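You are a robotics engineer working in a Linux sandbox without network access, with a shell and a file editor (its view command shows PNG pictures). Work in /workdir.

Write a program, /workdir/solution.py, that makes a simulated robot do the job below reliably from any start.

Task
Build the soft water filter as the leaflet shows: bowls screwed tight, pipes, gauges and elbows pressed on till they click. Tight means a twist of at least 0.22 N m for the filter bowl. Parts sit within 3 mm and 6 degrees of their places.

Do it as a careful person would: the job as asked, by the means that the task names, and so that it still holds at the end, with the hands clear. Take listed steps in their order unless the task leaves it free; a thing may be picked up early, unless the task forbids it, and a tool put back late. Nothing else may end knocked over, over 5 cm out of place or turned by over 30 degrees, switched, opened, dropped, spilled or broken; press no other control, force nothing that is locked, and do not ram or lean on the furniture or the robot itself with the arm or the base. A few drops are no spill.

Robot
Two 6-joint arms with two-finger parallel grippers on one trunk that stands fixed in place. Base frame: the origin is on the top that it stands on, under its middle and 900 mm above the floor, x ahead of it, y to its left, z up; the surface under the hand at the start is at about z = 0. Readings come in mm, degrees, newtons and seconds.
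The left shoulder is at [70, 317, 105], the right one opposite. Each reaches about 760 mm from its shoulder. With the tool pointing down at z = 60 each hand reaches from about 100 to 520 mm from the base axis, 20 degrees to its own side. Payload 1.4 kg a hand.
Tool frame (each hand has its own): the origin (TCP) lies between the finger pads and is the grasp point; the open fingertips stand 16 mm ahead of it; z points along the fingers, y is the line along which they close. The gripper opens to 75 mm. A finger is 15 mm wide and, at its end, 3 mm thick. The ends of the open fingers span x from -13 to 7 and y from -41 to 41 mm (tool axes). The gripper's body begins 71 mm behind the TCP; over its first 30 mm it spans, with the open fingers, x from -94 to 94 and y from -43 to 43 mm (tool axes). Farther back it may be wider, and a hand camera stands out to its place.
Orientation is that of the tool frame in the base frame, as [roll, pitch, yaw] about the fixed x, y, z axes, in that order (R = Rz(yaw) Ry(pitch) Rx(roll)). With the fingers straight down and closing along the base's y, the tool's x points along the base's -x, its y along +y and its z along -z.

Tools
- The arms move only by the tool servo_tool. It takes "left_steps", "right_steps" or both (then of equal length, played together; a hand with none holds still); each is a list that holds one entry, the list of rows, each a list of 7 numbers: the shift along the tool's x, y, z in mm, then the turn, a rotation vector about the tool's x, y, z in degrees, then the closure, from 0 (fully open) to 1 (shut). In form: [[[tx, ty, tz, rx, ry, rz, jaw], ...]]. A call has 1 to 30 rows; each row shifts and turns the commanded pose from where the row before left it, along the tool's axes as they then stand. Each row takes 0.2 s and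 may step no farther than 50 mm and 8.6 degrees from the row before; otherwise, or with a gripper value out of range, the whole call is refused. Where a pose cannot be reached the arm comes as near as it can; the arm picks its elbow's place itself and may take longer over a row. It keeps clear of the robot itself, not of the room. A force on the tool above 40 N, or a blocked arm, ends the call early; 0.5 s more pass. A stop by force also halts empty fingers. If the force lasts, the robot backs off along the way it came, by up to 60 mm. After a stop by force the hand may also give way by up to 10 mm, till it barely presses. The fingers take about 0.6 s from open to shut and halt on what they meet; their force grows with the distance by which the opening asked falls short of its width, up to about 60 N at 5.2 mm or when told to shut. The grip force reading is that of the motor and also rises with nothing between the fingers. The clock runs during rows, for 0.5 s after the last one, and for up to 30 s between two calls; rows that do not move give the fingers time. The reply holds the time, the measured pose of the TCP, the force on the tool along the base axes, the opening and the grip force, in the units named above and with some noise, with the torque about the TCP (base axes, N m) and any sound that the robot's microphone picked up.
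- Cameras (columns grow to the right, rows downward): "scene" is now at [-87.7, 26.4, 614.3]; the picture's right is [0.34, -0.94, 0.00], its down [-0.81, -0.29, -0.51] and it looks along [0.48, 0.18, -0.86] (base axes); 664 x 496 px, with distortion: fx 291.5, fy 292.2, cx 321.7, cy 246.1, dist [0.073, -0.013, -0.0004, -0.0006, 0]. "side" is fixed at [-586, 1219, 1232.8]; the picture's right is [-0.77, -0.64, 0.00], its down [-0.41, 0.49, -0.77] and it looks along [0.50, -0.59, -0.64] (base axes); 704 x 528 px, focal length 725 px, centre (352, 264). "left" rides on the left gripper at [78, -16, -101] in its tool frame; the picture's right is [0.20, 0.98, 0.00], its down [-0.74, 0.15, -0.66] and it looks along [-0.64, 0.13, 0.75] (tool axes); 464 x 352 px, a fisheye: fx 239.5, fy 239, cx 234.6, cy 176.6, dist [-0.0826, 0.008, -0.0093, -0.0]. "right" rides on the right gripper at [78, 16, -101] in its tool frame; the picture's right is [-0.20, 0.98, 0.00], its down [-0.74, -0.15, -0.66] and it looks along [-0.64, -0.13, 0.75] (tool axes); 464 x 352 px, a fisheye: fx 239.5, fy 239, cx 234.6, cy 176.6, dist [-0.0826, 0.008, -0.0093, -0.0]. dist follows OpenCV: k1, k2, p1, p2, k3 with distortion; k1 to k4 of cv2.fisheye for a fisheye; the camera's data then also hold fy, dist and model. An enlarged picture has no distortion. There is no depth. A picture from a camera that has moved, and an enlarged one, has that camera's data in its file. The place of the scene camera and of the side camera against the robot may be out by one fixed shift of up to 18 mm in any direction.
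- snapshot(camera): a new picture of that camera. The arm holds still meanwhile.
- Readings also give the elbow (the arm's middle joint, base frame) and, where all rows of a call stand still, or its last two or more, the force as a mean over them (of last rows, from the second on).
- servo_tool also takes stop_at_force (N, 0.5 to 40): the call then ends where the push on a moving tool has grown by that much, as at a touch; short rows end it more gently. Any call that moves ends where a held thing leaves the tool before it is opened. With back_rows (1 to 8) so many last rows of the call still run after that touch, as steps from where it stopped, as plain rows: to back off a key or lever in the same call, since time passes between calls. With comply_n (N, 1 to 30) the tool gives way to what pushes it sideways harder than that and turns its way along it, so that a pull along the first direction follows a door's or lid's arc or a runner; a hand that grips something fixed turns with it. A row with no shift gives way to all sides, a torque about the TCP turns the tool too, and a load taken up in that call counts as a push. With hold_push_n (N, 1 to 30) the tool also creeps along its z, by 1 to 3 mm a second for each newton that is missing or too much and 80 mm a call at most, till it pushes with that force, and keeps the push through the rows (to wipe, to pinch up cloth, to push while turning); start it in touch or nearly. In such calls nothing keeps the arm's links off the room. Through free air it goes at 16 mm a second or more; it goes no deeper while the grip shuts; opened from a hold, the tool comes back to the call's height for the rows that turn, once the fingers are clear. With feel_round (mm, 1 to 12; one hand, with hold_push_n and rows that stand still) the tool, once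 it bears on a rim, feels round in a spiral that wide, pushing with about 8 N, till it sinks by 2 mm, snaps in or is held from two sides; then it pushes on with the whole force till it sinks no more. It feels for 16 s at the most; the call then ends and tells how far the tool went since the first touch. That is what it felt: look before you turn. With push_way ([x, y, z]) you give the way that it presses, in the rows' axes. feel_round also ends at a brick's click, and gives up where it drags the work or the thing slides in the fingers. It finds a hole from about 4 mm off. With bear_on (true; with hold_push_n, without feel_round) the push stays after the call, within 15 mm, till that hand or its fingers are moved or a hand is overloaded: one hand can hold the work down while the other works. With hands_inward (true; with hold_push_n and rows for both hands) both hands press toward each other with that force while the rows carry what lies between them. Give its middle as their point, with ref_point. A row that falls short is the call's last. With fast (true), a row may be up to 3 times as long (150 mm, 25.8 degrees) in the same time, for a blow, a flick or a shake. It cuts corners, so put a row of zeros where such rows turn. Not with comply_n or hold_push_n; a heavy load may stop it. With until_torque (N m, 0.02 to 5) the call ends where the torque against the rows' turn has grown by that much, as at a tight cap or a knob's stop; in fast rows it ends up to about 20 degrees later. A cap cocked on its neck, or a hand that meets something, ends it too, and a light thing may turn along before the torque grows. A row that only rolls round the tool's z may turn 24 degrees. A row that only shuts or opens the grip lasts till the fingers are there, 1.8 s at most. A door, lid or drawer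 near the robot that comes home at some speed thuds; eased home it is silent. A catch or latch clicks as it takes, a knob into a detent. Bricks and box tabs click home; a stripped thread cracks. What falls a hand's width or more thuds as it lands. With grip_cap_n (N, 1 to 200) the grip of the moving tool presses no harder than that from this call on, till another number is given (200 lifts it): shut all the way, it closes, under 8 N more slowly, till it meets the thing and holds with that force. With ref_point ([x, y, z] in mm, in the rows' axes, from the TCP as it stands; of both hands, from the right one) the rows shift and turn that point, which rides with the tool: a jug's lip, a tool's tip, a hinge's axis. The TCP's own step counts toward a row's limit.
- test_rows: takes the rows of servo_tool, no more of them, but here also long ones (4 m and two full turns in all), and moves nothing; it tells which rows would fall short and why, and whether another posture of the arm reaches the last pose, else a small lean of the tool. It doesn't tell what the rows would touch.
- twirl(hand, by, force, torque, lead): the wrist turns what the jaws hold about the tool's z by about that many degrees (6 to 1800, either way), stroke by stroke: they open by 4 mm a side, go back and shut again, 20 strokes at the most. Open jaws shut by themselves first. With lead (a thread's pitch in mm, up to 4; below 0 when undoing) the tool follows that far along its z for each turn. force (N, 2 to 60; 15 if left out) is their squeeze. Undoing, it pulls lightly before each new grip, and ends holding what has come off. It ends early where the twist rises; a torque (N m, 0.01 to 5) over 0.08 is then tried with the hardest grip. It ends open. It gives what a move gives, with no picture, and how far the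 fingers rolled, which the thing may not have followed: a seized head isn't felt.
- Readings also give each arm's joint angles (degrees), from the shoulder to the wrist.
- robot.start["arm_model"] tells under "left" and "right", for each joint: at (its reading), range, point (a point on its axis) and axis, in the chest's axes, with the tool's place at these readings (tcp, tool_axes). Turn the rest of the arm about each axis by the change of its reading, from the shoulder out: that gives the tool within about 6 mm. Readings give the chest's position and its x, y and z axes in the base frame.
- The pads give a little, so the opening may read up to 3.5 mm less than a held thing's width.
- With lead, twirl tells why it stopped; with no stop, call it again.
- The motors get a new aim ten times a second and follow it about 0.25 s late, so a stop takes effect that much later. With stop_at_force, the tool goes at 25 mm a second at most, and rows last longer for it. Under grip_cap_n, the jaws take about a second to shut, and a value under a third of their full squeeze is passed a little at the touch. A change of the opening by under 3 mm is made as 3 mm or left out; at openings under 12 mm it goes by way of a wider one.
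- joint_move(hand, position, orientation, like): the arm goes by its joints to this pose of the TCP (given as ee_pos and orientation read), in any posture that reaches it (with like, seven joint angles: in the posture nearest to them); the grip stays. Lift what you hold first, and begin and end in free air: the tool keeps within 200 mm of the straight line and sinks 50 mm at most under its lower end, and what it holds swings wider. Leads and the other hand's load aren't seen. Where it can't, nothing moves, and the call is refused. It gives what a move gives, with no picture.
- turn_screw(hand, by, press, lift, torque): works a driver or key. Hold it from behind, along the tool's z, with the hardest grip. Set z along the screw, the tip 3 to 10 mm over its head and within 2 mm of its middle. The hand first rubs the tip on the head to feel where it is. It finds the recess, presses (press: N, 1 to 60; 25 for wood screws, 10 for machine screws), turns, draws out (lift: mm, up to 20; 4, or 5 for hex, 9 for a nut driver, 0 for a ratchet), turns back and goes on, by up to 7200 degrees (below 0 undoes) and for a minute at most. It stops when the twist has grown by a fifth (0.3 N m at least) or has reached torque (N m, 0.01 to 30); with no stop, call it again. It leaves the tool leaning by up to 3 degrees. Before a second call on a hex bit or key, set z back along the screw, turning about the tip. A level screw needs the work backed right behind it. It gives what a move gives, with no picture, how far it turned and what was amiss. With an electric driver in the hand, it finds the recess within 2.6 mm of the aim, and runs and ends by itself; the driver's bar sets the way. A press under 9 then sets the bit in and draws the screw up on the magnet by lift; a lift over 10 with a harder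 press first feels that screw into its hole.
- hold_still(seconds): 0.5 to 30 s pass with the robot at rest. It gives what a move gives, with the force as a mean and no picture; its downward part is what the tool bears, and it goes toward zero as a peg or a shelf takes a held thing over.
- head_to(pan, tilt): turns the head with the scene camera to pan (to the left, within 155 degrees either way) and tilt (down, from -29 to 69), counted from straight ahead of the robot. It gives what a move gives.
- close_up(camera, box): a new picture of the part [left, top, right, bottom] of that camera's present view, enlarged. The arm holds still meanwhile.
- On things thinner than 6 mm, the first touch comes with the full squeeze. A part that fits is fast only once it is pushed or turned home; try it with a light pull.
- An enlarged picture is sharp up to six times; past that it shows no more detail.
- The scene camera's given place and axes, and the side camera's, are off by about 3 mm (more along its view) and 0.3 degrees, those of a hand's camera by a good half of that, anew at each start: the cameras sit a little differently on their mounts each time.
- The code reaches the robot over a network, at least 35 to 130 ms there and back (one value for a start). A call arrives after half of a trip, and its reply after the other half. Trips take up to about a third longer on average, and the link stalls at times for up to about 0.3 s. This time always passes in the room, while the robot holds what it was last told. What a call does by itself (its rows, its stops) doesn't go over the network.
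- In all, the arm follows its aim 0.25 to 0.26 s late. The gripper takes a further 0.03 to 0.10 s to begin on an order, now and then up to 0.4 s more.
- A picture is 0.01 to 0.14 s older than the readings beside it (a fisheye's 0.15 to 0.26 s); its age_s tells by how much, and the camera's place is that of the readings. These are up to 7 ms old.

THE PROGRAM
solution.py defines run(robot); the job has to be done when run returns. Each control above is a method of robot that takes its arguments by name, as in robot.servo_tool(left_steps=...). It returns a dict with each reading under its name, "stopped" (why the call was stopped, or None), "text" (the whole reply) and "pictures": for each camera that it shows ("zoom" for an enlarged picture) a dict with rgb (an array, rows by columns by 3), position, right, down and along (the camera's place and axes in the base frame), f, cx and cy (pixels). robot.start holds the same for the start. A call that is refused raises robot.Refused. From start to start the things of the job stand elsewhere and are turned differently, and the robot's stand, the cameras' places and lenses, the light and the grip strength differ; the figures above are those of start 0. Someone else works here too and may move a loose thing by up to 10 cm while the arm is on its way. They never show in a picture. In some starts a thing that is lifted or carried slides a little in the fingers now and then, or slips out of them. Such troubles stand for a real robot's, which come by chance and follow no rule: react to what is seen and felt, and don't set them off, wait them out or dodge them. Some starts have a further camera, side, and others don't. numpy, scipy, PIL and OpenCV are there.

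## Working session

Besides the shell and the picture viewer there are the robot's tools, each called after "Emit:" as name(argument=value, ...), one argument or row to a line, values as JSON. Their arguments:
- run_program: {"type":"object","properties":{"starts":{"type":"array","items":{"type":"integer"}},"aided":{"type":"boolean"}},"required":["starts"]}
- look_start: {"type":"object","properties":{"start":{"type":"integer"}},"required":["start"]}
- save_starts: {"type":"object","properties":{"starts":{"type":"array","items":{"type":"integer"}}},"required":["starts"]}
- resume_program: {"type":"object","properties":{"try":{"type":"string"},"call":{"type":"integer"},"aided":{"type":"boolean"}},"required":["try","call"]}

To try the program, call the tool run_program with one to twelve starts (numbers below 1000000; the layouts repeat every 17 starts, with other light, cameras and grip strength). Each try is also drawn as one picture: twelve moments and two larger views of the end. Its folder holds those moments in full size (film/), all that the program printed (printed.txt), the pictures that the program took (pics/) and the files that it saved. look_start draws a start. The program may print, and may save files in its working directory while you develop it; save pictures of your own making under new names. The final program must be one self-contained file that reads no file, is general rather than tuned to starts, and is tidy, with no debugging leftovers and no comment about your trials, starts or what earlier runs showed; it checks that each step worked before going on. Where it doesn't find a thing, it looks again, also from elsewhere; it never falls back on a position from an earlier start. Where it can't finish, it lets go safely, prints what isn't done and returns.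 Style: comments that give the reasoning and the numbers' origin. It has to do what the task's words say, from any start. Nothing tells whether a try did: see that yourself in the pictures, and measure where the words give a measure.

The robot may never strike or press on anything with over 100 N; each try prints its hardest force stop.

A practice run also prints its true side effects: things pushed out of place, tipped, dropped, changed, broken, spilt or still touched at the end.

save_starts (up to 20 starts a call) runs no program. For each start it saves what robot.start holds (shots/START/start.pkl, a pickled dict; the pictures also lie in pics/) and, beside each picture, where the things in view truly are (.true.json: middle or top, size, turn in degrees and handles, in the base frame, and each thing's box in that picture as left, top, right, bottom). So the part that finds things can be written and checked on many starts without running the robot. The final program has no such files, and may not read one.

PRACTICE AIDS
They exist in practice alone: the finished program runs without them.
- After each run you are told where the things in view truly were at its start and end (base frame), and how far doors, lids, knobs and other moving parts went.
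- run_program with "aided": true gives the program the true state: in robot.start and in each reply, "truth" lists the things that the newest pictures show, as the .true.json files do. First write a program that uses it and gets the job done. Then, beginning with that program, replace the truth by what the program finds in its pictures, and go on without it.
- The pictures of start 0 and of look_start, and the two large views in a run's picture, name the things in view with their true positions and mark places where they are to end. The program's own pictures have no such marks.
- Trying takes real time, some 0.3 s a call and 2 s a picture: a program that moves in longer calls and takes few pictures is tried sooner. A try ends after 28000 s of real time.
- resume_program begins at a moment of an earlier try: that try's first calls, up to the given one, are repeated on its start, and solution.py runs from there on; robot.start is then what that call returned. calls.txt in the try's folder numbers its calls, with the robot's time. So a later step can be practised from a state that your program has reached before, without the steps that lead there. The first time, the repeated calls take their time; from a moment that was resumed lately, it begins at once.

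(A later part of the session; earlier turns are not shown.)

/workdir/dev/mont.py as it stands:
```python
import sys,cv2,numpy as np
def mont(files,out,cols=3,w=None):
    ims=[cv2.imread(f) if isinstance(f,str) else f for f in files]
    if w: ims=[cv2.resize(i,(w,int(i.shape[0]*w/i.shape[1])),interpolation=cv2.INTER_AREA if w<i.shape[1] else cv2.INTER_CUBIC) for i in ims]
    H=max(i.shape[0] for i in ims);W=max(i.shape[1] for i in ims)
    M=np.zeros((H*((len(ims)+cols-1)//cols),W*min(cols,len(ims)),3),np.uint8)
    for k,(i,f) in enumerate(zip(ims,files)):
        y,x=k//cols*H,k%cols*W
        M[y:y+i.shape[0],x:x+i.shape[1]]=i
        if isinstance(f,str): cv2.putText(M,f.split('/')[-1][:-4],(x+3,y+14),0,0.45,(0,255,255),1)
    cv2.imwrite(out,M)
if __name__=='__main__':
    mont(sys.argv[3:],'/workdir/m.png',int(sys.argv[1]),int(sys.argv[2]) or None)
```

```bash
cd /workdir; cat dev/src/d_arm.py; cat dev/wrap.py dev/e6.py dev/lib.py
```

```text
# ---------------------------------------------------------------------------
# The arms
# ---------------------------------------------------------------------------

class Trouble(Exception):
    """A step did not go as meant; the caller may look again and repeat it."""


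def hand_pose(place, yaw, pitch):
    """Fingers down, leaning by pitch toward the heading yaw; the camera is on the near side."""
    return pose(place, turn(yaw * UP) @ turn(-pitch * Y_AXIS) @ np.diag([-1., 1, -1]))


class Arm:
    """One arm: its kinematics, how its readings err, and its motion.

    The readings are up to 6 degrees off, so a Kalman filter learns from the hand camera's views
    of the block: six joint offsets, the sag of three joints, the place of the base, and a rest
    that only holds near the posture in which it was seen.
    """

    JOINTS = [0, 1, 3, 4, 5, 6]  # the third of the seven readings is a placeholder
    OFFSETS, SAG, BASE, REST = slice(0, 6), slice(6, 9), slice(9, 15), slice(15, 24)
    PRIOR = np.array([1.5, 1.5, 1.5, 2.5, 2.5, 2.5, 0.15, 0.2, 1, 12, 12, 12, 0.4, 0.4, 0.1,
                      0.1, 0.1, 0.1, 0.15, 0.15, 0.15, 0.4, 0.4, 0.4])
    # From pressing on the block: N m per degree, and the degrees that friction holds a joint back.
    STIFFNESS = np.array([1.4, 1.4, 1.4, 0.175, 0.175, 0.175])
    FRICTION = np.array([0.22, 0.5, 0.5, 0.3, 0.3, 0.3])
    FULL_OPENING = 75.0

    def __init__(self, robot, side):
        self.robot, self.side = robot, side
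        model, chest = robot.start["arm_model"][side], np.array(robot.start["chest position"])
        self.rest_joints = np.array(model["at"])[self.JOINTS]
        self.limits = np.array(model["range"])[self.JOINTS]
        self.pivots = np.array(model["point"])[self.JOINTS] + chest
        self.axes = unit(np.array(model["axis"])[self.JOINTS])
        left, _, right = np.linalg.svd(np.array(model["tool_axes"]).T)
        self.rest_tool = pose(model["tcp"] + chest, left @ right)
        self.base = self.pivots[0] * (1, 1, 0)
        self.lens = robot.start["pictures"][side]
        self.read_mount = self.mount = inverse(self.rest_tool) @ camera_pose(self.lens)
        self.errors, self.covariance = np.zeros(len(self.PRIOR)), np.diag(self.PRIOR ** 2)
        self.joints, self.lag = self.rest_joints, np.zeros(6)  # lag: commanded less read angles
        self.opening, self.balance, self.sounds = self.FULL_OPENING, np.ones(3), ""
        self.reading, self.holding = robot.start, None

    # ----- kinematics

    def chain(self, joints):
        """The tool's pose, and the joints' pivots and axes."""
        frame, pivots, axes = np.eye(4), [], []
        for pivot, axis, angle in zip(self.pivots, self.axes, joints - self.rest_joints):
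            pivots.append(apply(frame, pivot))
            axes.append(frame[:3, :3] @ axis)
            rotation = turn(axis * angle)
            frame = frame @ pose(pivot - rotation @ pivot, rotation)
        return frame @ self.rest_tool, np.array(pivots), np.array(axes)

    @staticmethod
    def jacobian(point, pivots, axes):
        return np.vstack([np.cross(axes, point - pivots).T * RAD, axes.T])

    def loads(self, joints):
        """Rough gravity torques; the filter learns their scale."""
        tool, pivots, axes = self.chain(joints)
        centres = np.array([pivots[1:3].mean(0), pivots[2:4].mean(0), pivots[3], pivots[4],
                            apply(tool, (-40, 0, -110))])
        weights = np.outer([0.009, 0.009, 0.004, 0.004, 0.007], -UP)  # N, scaled from mm to m
        return np.array([np.cross(centres[j - 1:] - pivots[j], weights[j - 1:]).sum(0) @ axes[j]
                         for j in (1, 2, 3)])

    def corrections(self, joints):
        """What to add to the read angles, and the frame in which the arm then stands."""
        rest, base = self.errors[self.REST], self.errors[self.BASE]
        angles = self.errors[self.OFFSETS] + rest[:6]
        angles[1:4] += self.errors[self.SAG] * self.loads(joints)
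        return angles, nudged(pose(self.base), base + np.r_[rest[6:], 0, 0, 0]) @ pose(-self.base)

    def tool_at(self, joints):
        angles, stand = self.corrections(joints)
        return stand @ self.chain(joints + angles)[0]

    @property
    def tool(self):
        """Where the tool truly is, as far as is known."""
        return self.tool_at(self.joints)

    def solve(self, goal, seed=None):
        """The readings at which the tool is truly at the goal, or None."""
        if seed is None:  # a bent arm that faces the goal
            seed = np.array([0, 15, 90, 60, 90, 0.])
            facing = heading(self.chain(seed)[0][:3, 3] - self.base)
            seed[0] = (heading(goal[:3, 3] - self.base) - facing) * self.axes[0, 2]
        joints, weights = seed.copy(), np.array([1, 1, 1, 4, 4, 4.])  # a degree counts as 4 mm
        for _ in range(2):
            angles, stand = self.corrections(joints)
            aim = inverse(stand) @ goal
            for _ in range(20):
                tool, pivots, axes = self.chain(joints + angles)
                miss = difference(aim, tool) * weights
                if np.abs(miss).max() < 0.02:
                    break
                slope = self.jacobian(tool[:3, 3], pivots, axes) * weights[:, None]
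                step = np.linalg.solve(slope.T @ slope + 0.01 * np.eye(6), slope.T @ miss)
                joints += step * min(1, 30 / np.abs(step).max())
            else:
                return None
        return joints

    def room(self, joints):
        """Degrees to the nearest joint limit, a nearly straight elbow counting as one."""
        if joints is None:
            return -90.0
        to_limits = np.minimum(joints - self.limits[:, 0], self.limits[:, 1] - joints)
        return min(to_limits.min(), joints[2] - 22)

    # ----- what the camera teaches

    def sensitivity(self, point):
        """How the hand's pose about a point depends on each error."""
        angles, stand = self.corrections(self.joints)
        _, pivots, axes = self.chain(self.joints + angles)
        slope = self.jacobian(point, apply(stand, pivots), axes @ stand[:3, :3].T)
        return np.hstack([slope, slope[:, 1:4] * self.loads(self.joints), lever(point - self.base),
                          slope, np.eye(6)[:, :3]])

    def doubt(self, point):
        """The covariance of the hand's pose about a point."""
        slope = self.sensitivity(point)
        return slope @ self.covariance @ slope.T

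    def learn(self, fit, true_frame):
        """Corrects the errors by a fit of something whose true pose is known."""
        slope = self.sensitivity(true_frame[:3, 3])
        doubt = slope @ self.covariance @ slope.T
        gain = self.covariance @ slope.T @ np.linalg.inv(doubt)
        self.errors = self.errors + gain @ difference(true_frame, fit.frame)
        left = np.linalg.inv(np.linalg.inv(doubt) + fit.information)
        self.covariance = self.covariance - gain @ (doubt - left) @ gain.T

    def take_reading(self, tool, joints):
        """Sharpens joint readings (to 0.1 degree) by the tool's pose (to 0.1 mm)."""
        guess, pivots, axes = self.chain(joints)
        weights = np.array([0.5, 0.5, 0.5, 1, 1, 1])
        slope = self.jacobian(guess[:3, 3], pivots, axes) * weights[:, None]
        joints = joints + np.linalg.solve(slope.T @ slope + 0.3 * np.eye(6),
                                          slope.T @ (difference(tool, guess) * weights))
        moved = joints - self.joints
        keep = np.ones(len(self.errors))
        keep[self.REST] = np.exp(-np.abs(moved).max() / 15 - 0.02)
        self.errors = self.errors * keep
        self.covariance = self.covariance * np.outer(keep, keep) + np.diag((1 - keep ** 2) * self.PRIOR ** 2)
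        self.joints, self.lag = joints, self.lag - moved

    def picture(self, points=None, border=0.0):
        """A picture from the hand: the whole view, or enlarged to just hold the points."""
        picture = take_picture(self.robot, self.side, View(self.lens, self.tool @ self.mount), points, border)
        self.take_reading(camera_pose(picture) @ inverse(self.read_mount), self.joints)
        return picture

    def views(self, pictures):
        return [View(picture, self.tool @ self.mount, self.balance) for picture in pictures]

    # ----- motion

    @property
    def width(self):
        return self.reading[self.side + "_width"]

    @property
    def twist(self):
        """The torque on the tool about the vertical."""
        return self.reading[self.side + "_wrist_torque"][2]

    def send(self, rows, **options):
        reply = self.robot.servo_tool(**{self.side + "_steps": [rows]}, **options)
        roll, pitch, yaw = reply[self.side + "_orientation"]
        rotation = turn(yaw * UP) @ turn(pitch * Y_AXIS) @ turn(roll * X_AXIS)
        self.reading = reply
        self.sounds += "".join(line for line in reply["text"].splitlines() if "heard" in line or "sound" in line)
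        self.take_reading(pose(reply[self.side + "_ee_pos"], rotation),
                          np.array(reply[self.side + "_joint angles"])[self.JOINTS])
        if reply["stopped"] or "out of reach" in reply["text"]:
            self.lag = np.zeros(6)  # the robot has set its aim anew
            raise Trouble(f"the {self.side} arm was stopped: {reply['stopped'] or 'out of reach'}")

    def command(self, aims, pause=0):
        """Plays commanded joint angles, one set a row, and then rests for some rows."""
        closure = 1 - self.opening / self.FULL_OPENING
        aims = list(aims) + [aims[-1]] * pause
        for first in range(0, len(aims), 30):
            batch = [self.joints + self.lag] + aims[first:first + 30]
            frames = [self.chain(aim)[0] for aim in batch]
            steps = [inverse(before) @ after for before, after in zip(frames, frames[1:])]
            self.lag = batch[-1] - self.joints
            self.send([[*step[:3, 3].tolist(), *angle_vector(step[:3, :3]).tolist(), closure] for step in steps])

    def follow(self, path, speed=25.0, wrench=None, pause=2):
        """Moves along a list of joint readings, at most `speed` mm a row, easing in and out.

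        Each joint is aimed past its goal by its friction. A wrench (N and N m at the tool's
        origin) is added as the stretch of the joints' springs that gives it.
        The pause lets the arm settle, since a picture is up to 0.26 s old.
        """
        path = np.array([self.joints, *path])
        frames = [self.chain(joints)[0] for joints in path]
        steps = np.array([difference(after, before) for before, after in zip(frames, frames[1:])])
        sizes = np.maximum(np.linalg.norm(steps[:, :3], axis=1), 5 * np.linalg.norm(steps[:, 3:], axis=1))
        marks = np.r_[0, np.cumsum(sizes + 1e-6)]
        count = int(np.ceil(1.5 * marks[-1] / speed))
        shares = np.linspace(0, 1, count + 1)
        shares = shares ** 2 * (3 - 2 * shares)
        goals = np.array([np.interp(shares * marks[-1], marks, column) for column in path.T]).T
        stretch = np.zeros(6)
        if wrench is not None:
            tool, pivots, axes = self.chain(path[-1])
            slope = self.jacobian(tool[:3, 3], pivots, axes)
            stretch = slope.T @ (wrench * np.repeat([1e-3 / RAD, 1], 3)) / self.STIFFNESS
        friction, aims = self.lag.clip(-self.FRICTION, self.FRICTION), []
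        extra = self.lag - friction
        for share, before, goal in zip(shares[1:], goals, goals[1:]):
            # Moves under 0.1 degree get only part of the allowance: it would overshoot them.
            friction = (friction + 5 * (goal - before)).clip(-self.FRICTION, self.FRICTION)
            aims.append(goal + friction + (1 - share) * extra + share * stretch)
        self.command(aims, pause)
        if wrench is None and np.abs(self.lag).max() < 2:
            self.lag = self.lag.clip(-self.FRICTION, self.FRICTION)  # in free air the rest is sag

    def line(self, goal, start=None, seed=None):
        """Joint readings along the straight way to a pose, or None if the arm can't follow it."""
        start, joints = (self.tool, self.joints) if start is None else (start, seed)
        step = difference(goal, start)
        count = int(max(np.linalg.norm(step[:3]) / 15, np.linalg.norm(step[3:]) / 5)) + 1
        path = []
        for number in range(1, count + 1):
            joints = self.solve(nudged(start, step * number / count), joints)
            if self.room(joints) < 0.5 and self.room(joints) < self.room(self.joints):
                return None
            path.append(joints)
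        return path

    def move(self, goal, speed=25.0, wrench=None, pause=2):
        """One straight move."""
        path = self.line(goal)
        if path is None:
            raise Trouble(f"the {self.side} arm can't reach there")
        self.follow(path, speed, wrench, pause)

    def settle(self, goal, tolerance=0.6, tries=4, speed=15.0):
        """Moves to a pose, and corrects till the readings say that it is there."""
        for _ in range(tries):
            self.move(goal, speed)
            miss = difference(goal, self.tool)
            if np.linalg.norm(miss * (1, 1, 0.5, 0.7, 0.7, 0.3)) < tolerance:
                break
        if np.linalg.norm(miss[:3]) > 6:
            raise Trouble(f"something holds the {self.side} hand back")

    def set_fingers(self, opening, force=200):
        self.opening = float(np.clip(opening, 0, self.FULL_OPENING))
        row = [0.] * 6 + [1 - self.opening / self.FULL_OPENING]
        self.send([row] * 4, grip_cap_n=force)


def take_picture(robot, camera, whole, points=None, border=0.0):
    """A snapshot, or a close-up of the points and a border (mm); `whole` is the camera's view."""
    if points is None:
        return robot.snapshot(camera=camera)["pictures"][camera]
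    pixels = whole.project(points)
    scale = whole.picture["f"] / np.linalg.norm(points - whole.frame[:3, 3], axis=1).min()
    low, high = pixels.min(0) - border * scale, pixels.max(0) + border * scale
    half = np.maximum(high - low, whole.size.max() / 6) / 2  # no sharper beyond six times
    middle = ((low + high) / 2).clip(20, whole.size - 20)
    corners = np.r_[(middle - half).clip(min=0), (middle + half).clip(max=whole.size)]
    return robot.close_up(camera=camera, box=corners.round().astype(int).tolist())["pictures"]["zoom"]



# ---- dev wrapper
import pickle, time, traceback
np.set_printoptions(precision=1,suppress=True,linewidth=200)
class Logger:
    def __init__(s,robot): s._r=robot; s.start=robot.start; s.Refused=robot.Refused; s.log=[('start',{},robot.start,{})]
    def __getattr__(s,name):
        def f(**k):
            r=getattr(s._r,name)(**k); s.log.append((name,k,r,{}))
            extra=[l for l in r['text'].split('\n') if not l.startswith(('left_','right_','chest','head pan','clock','left joints','right joints')) and 'times; it has' not in l and l!='taken']
            if extra or r.get('stopped'): print('   !',len(s.log)-1,name,r.get('stopped'),extra)
            return r
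        return f
    def note(s,**k): s.log[-1][3].update(k)
    def save(s): pickle.dump(s.log,open('log.pkl','wb'))
def run(robot):
    R=Logger(robot)
    try: main(R)
    except Exception: traceback.print_exc()
    R.save()
def main(R):
    B=[t for t in R.start['truth'] if t['name']=='filter block'][0]
    Bf=pose(B['centre'][:2]+[37],turn((0,0,B['yaw']+90)))
    A={h:Arm(R,h) for h in('left','right')}
    K=lambda x,y,z: apply(Bf,(x-335,y-180,z-37))
    def go(h,at,yaw,pitch,learn=True):
        a=A[h]; g=hand_pose(K(*at),yaw,pitch); q=a.solve(g)
        if a.room(q)<2: print('skip',at); return
        a.follow([q]); e1=difference(a.tool,g); a.settle(g,tries=1); e2=difference(a.tool,g)
        p=a.picture(); pr=a.doubt(Bf[:3,3])+spread(.3,.3,.1,.1); f=Fit(a.views([p]),BLOCK,Bf,pr,hand_solids(a.tool,a.width))
        d=difference(f.frame,Bf); tcp=lever(a.tool[:3,3]-Bf[:3,3])@d
        if f.quality>.4: a.learn(f,Bf)
        R.note(joints=a.joints,cam=a.tool@a.mount,tool=a.tool,ok=f.quality>.4,meas=Bf@inverse(f.frame)@f.views[0].frame,info=f.information,Bf=Bf)
        print(h[0],at,'e1',e1[:3],'e2',e2[:3],'inn',tcp,'q%.2f s%.2f n%d'%(f.quality,f.support,f.count))
    def zoom(h,at,r):
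        a=A[h]; a.picture(K(*at)[None],r); R.note(cam=a.tool@a.mount,tool=a.tool,at=K(*at))
    def scene():
        p=R.start['pictures']['scene']; v=View(p,camera_pose(p))
        for y in(480,180,-160): take_picture(R,'scene',v,np.array([K(x,y+s,z) for x in(190,500) for s in(-170,170) for z in(9,70)]))
    a=A['left']; a.follow([a.solve(hand_pose((200,480,190),40,15))])
    go('right',(260,-260,170),10,15)
    scene()
    go('left',(300,280,180),-10,20); go('left',(340,190,150),-20,10); zoom('left',(340,190,150),50)
    go('left',(330,130,110),-70,5); go('left',(350,200,120),30,25); go('left',(330,290,110),0,0); go('left',(300,220,100),0,40)
    go('left',(330,340,170),10,20)
    go('left',(390,420,150),20,18)
    for y in(395,480): zoom('left',(445,y,55),70); zoom('left',(350,y,47),60)
    go('left',(370,520,150),20,18); zoom('left',(350,565,47),60); zoom('left',(445,565,55),70)
    go('left',(270,480,130),10,10)
    go('left',(260,480,85),0,5)
    for at in((250,402,25),(250,480,25),(250,555,25)): zoom('left',at,40)
    go('left',(215,480,90),-10,25)
    for at in((250,402,25),(250,480,25),(250,555,25)): zoom('left',at,40)
    zoom('left',(350,480,47),60); zoom('left',(445,480,55),70)
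    go('left',(200,420,190),20,20)
    go('right',(280,-60,150),45,20); go('right',(300,50,120),50,20); zoom('right',(300,50,120),50); go('right',(330,90,110),70,30); go('right',(290,40,100),10,15); go('right',(290,0,100),90,20)
    go('right',(350,-170,100),25,15); zoom('right',(340,-155,19),45); zoom('right',(440,-150,25),40); zoom('right',(340,-240,19),45)
    go('right',(250,-200,90),25,10); zoom('right',(250,-160,25),40); zoom('right',(250,-235,25),40); zoom('right',(340,-155,19),45)
import glob as _g
exec(compile(''.join(open(f).read() for f in sorted(_g.glob('/workdir/dev/src/*.py'))),'/workdir/dev/_all.py','exec'))
open('/workdir/dev/_all.py','w').write(''.join(open(f).read() for f in sorted(_g.glob('/workdir/dev/src/*.py'))))
import pickle,time,sys,json
from mont import mont
np.set_printoptions(precision=1,suppress=True,linewidth=200)
def pics(run,start='*'):
    L=pickle.load(open(_g.glob(f'/workdir/runs/{run:03d}_start{start}/log.pkl')[0],'rb')); out=[]
    for i,e in enumerate(L):
        n,k,r=e[:3]
        if 'left_ee_pos' in r: last=r
        for c,p in r.get('pictures',{}).items():
            p=dict(p); p['cam']=k.get('camera',c); p['call']=i; p['last']=last; out.append(p)
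    return out,L
def readtool(p,h=None):
    from scipy.spatial.transform import Rotation as Rot
    h=h or p['cam']; return pose(p['last'][h+'_ee_pos'],Rot.from_euler('xyz',p['last'][h+'_orientation'],degrees=True).as_matrix())
def show(fits,vi=0,crop=True,size=460,view=None):
    fits=fits if isinstance(fits,list) else [fits]; v=view or fits[0].views[vi]; im=v.picture['rgb'][...,::-1].copy(); U=[]
    for f in fits:
        eye=v.frame[:3,3]; rows=f.shape.outline(apply(inverse(f.frame),eye)); X=apply(f.frame,rows[:,:3]); hid=hidden(eye,X,f.bodies); U+=list(zip(v.project(X),hid))
    P=np.array([u for u,_ in U]); H,W=im.shape[:2]; x0=y0=0; s=size/max(H,W)
    if crop:
        lo=np.maximum(P.min(0),0);hi=np.minimum(P.max(0),[W,H]); c=(lo+hi)/2; r=max((hi-lo).max()*.62,10); x0,y0=c-r; s=size/(2*r)
    M=np.array([[s,0,-x0*s],[0,s,-y0*s]]); im=cv2.warpAffine(im,M,(size,size if crop else int(H*s)),flags=cv2.INTER_CUBIC)
    for u,hid in U:
        if np.abs(u).max()<5000: cv2.circle(im,(int((u[0]-x0)*s*16),int((u[1]-y0)*s*16)),16,(0,0,255) if hid else (0,255,255),-1,cv2.LINE_AA,4)
    cv2.putText(im,'s%.2f c%.2f v%.2f q%.2f'%(fits[0].support,fits[0].colour,fits[0].seen,fits[0].quality),(3,im.shape[0]-6),0,.5,(255,255,0),1)
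    return im
```

View /workdir/start0/pics/000_scene.png

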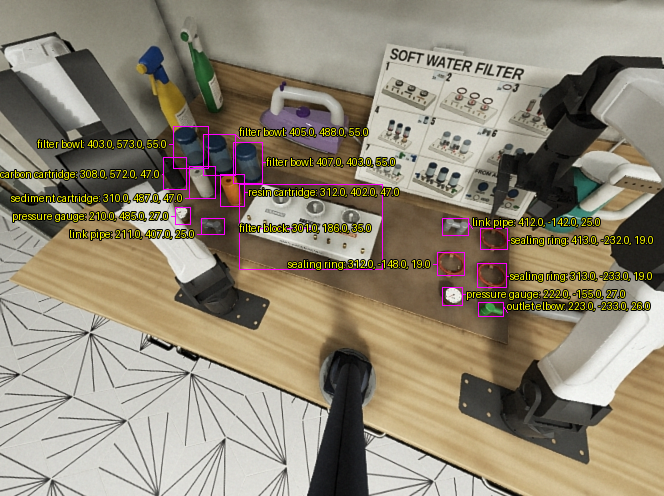

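```bash
cd /workdir; cat dev/t1.py dev/mont.py; cat runs/008_start3/printed.txt | cut -c1-200; ls runs/008_start3 runs/008_start3/pics | head -100
```

```text
from lib import *
P,L=pics(4)
ims=[]
for i,k,at,yaw in((4,'sediment cartridge',(350,480,9),0),(6,'gauge',(250,480,9),0),(7,'link pipe',(250,402,9),0),(8,'inlet elbow',(250,550,9),0),(9,'bowl',(445,395,9),0),(10,'bowl',(445,395,9),0),(16,'ring',(340,-155,16),0),(17,'link pipe',(440,-150,9),0),(18,'gauge',(250,-160,9),0),(19,'outlet elbow',(250,-230,9),180),(15,'ring',(340,-155,16),0),(21,'bowl',(440,402,9),0)):
    p=P[i]; v=View(p,camera_pose(p)); t=time.time()
    f=Fit([v],SHAPES[k],pose(at,turn((0,0,yaw))),spread(7,5,3,4),hand_solids(readtool(p),75) if p['cam']!='scene' else [])
    print(k,difference(f.frame,pose(at,turn((0,0,yaw)))),np.sqrt(np.diag(f.covariance)),round(time.time()-t,2)); ims.append(show(f))
mont(ims,'../m.png',4)
import sys,cv2,numpy as np
def mont(files,out,cols=3,w=None):
    ims=[cv2.imread(f) if isinstance(f,str) else f for f in files]
    if w: ims=[cv2.resize(i,(w,int(i.shape[0]*w/i.shape[1])),interpolation=cv2.INTER_AREA if w<i.shape[1] else cv2.INTER_CUBIC) for i in ims]
    H=max(i.shape[0] for i in ims);W=max(i.shape[1] for i in ims)
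    M=np.zeros((H*((len(ims)+cols-1)//cols),W*min(cols,len(ims)),3),np.uint8)
    for k,(i,f) in enumerate(zip(ims,files)):
        y,x=k//cols*H,k%cols*W
        M[y:y+i.shape[0],x:x+i.shape[1]]=i
        if isinstance(f,str): cv2.putText(M,f.split('/')[-1][:-4],(x+3,y+14),0,0.45,(0,255,255),1)
    cv2.imwrite(out,M)
if __name__=='__main__':
    mont(sys.argv[3:],'/workdir/m.png',int(sys.argv[1]),int(sys.argv[2]) or None)
r (260, -260, 170) e1 [-0.3 -0.7  0.3] e2 [-0.6  0.1 -0.7] inn [ 2.7  0.9 -6.1 -1.1  2.1  0.2] q0.61 s0.94 n178
l (300, 280, 180) e1 [-1.1  0.9  0.4] e2 [-0.1 -0.4 -1. ] inn [ 1.9 -2.3  3.6 -2.1 -1.2  1. ] q0.85 s0.97 n473
l (340, 190, 150) e1 [-0.3 -1.2 -0.5] e2 [ 0.6 -0.1 -0.1] inn [-1.  -1.  -1.2 -0.2  0.   0.2] q0.88 s0.97 n478
l (330, 130, 110) e1 [-0.2 -0.3 -1.6] e2 [-0.3  0.6 -0.6] inn [-0.5 -0.7  0.8 -0.3 -0.1 -0.1] q0.94 s0.99 n278
l (350, 200, 120) e1 [-0.2 -2.   0.7] e2 [ 0.6 -1.1  0.5] inn [ 0.6  0.7  0.2  0.  -0.1  0.3] q0.90 s0.96 n297
l (330, 290, 110) e1 [-1.   2.  -0.3] e2 [-0.2 -0.4  0.7] inn [-1.4 -0.1 -1.   0.   0.3 -0.2] q0.91 s0.99 n412
l (300, 220, 100) e1 [0.4 0.7 0.9] e2 [-0.6 -0.7 -0.4] inn [-0.  -0.5  1.1 -0.  -0.1  0. ] q0.85 s0.95 n406
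l (330, 340, 170) e1 [-0.1  0.2 -0.6] e2 [0.6 0.6 0.3] inn [ 0.2  0.8 -0.1  0.1 -0.   0.1] q0.75 s0.99 n189
l (390, 420, 150) e1 [-0.1 -0.7 -0. ] e2 [ 0.7  0.2 -0.2] inn [ 0.2 -0.3  0.4 -0.  -0.1 -0. ] q0.06 s1.00 n18
l (370, 520, 150) e1 [ 0.  -1.   0.6] e2 [-0.4  0.  -0.8] inn [0. 0. 0. 0. 0. 0.] q0.00 s0.00 n0
l (270, 480, 130) e1 [ 0.3  0.  -0.2] e2 [-0.2 -1.2  0.3] inn [ 0.5  0.6  0.4  0.4  0.  -0.1] q0.49 s0.96 n133
l (260, 480, 85) e1 [ 0.2  0.9 -0.4] e2 [0.3 0.  0. ] inn [ 0.3  0.2  0.1  0.2 -0.  -0. ] q0.52 s0.89 n135
l (215, 480, 90) e1 [-0.6  1.1  0.1] e2 [-0.   0.4  0.1] inn [ 0.5  0.9  0.7  0.2 -0.1  0.1] q0.67 s0.86 n303
l (200, 420, 190) e1 [1.2 0.6 0.3] e2 [ 0.  -0.1  1.5] inn [ 0.7  0.   0.4  0.1 -0.  -0.1] q0.73 s0.93 n227
r (280, -60, 150) e1 [-1.2 -1.7 -0.4] e2 [ 0.2  0.3 -1. ] inn [ 1.1 -3.6  5.4  0.6 -0.  -0. ] q0.68 s0.90 n255
r (300, 50, 120) e1 [ 2.7 -0.4  0.3] e2 [-1.1  2.   0.7] inn [-1.5 -0.7  0.5 -0.1  0.2 -0.1] q0.81 s0.95 n336
r (330, 90, 110) e1 [-1.7  0.9  0.7] e2 [-0.6  0.4 -0.4] inn [ 1.4 -0.5 -0.3  0.   0.1 -0.3] q0.85 s0.96 n323
r (290, 40, 100) e1 [ 2.9  1.1 -0.3] e2 [-0.8 -0.7 -0.2] inn [-0.9 -0.2  0.9 -0.1  0.1  0.1] q0.86 s0.97 n392
r (290, 0, 100) e1 [-1.6 -0.8 -1.3] e2 [-0.3 -0.6 -1. ] inn [ 1.6 -0.4  0.1  0.  -0.1 -0.2] q0.76 s0.90 n358
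r (350, -170, 100) e1 [1.7 0.2 0.2] e2 [1.2 0.4 0.3] inn [ 0.3  0.5 -0.1 -0.   0.1  0. ] q0.75 s0.90 n209
r (250, -200, 90) e1 [1.2 0.7 1.1] e2 [-0.8 -1.  -0.7] inn [ 0.7 -0.   0.3 -0.  -0.1 -0.1] q0.68 s0.95 n327
runs/008_start3:
calls.txt
film
film.png
log.pkl
pics
printed.txt
solution.py

runs/008_start3/pics:
000_left.json
000_left.png
000_right.json
000_right.png
000_scene.json
000_scene.png
000_side.json
000_side.png
005_right.json
005_right.png
006_zoom.json
006_zoom.png
007_zoom.json
007_zoom.png
008_zoom.json
008_zoom.png
012_left.json
012_left.png
016_left.json
016_left.png
017_zoom.json
017_zoom.png
021_left.json
021_left.png
026_left.json
026_left.png
030_left.json
030_left.png
034_left.json
034_left.png
037_left.json
037_left.png
041_left.json
041_left.png
042_zoom.json
042_zoom.png
043_zoom.json
043_zoom.png
044_zoom.json
044_zoom.png
045_zoom.json
045_zoom.png
049_left.json
049_left.png
050_zoom.json
050_zoom.png
051_zoom.json
051_zoom.png
054_left.json
054_left.png
058_left.json
058_left.png
059_zoom.json
059_zoom.png
060_zoom.json
060_zoom.png
061_zoom.json
061_zoom.png
065_left.json
065_left.png
066_zoom.json
066_zoom.png
067_zoom.json
067_zoom.png
068_zoom.json
068_zoom.png
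069_zoom.json
069_zoom.png
070_zoom.json
070_zoom.png
073_left.json
073_left.png
077_right.json
077_right.png
081_right.json
081_right.png
082_zoom.json
082_zoom.png
085_right.json
085_right.png
089_right.json
089_right.png
093_right.json
093_right.png
097_right.json
097_right.png
098_zoom.json
098_zoom.png
099_zoom.json
099_zoom.png
```

```bash
cd /workdir; P=runs/008_start3/pics; python3 dev/mont.py 4 464 $P/017_zoom.png $P/082_zoom.png $P/042_zoom.png $P/043_zoom.png $P/044_zoom.png $P/045_zoom.png $P/050_zoom.png $P/051_zoom.png $P/059_zoom.png $P/060_zoom.png $P/061_zoom.png $P/066_zoom.png $P/067_zoom.png $P/068_zoom.png $P/069_zoom.png $P/070_zoom.png; ls $P | tail -12
```

```text
099_zoom.json
099_zoom.png
100_zoom.json
100_zoom.png
103_right.json
103_right.png
104_zoom.json
104_zoom.png
106_zoom.json
106_zoom.png
107_zoom.json
107_zoom.png
```

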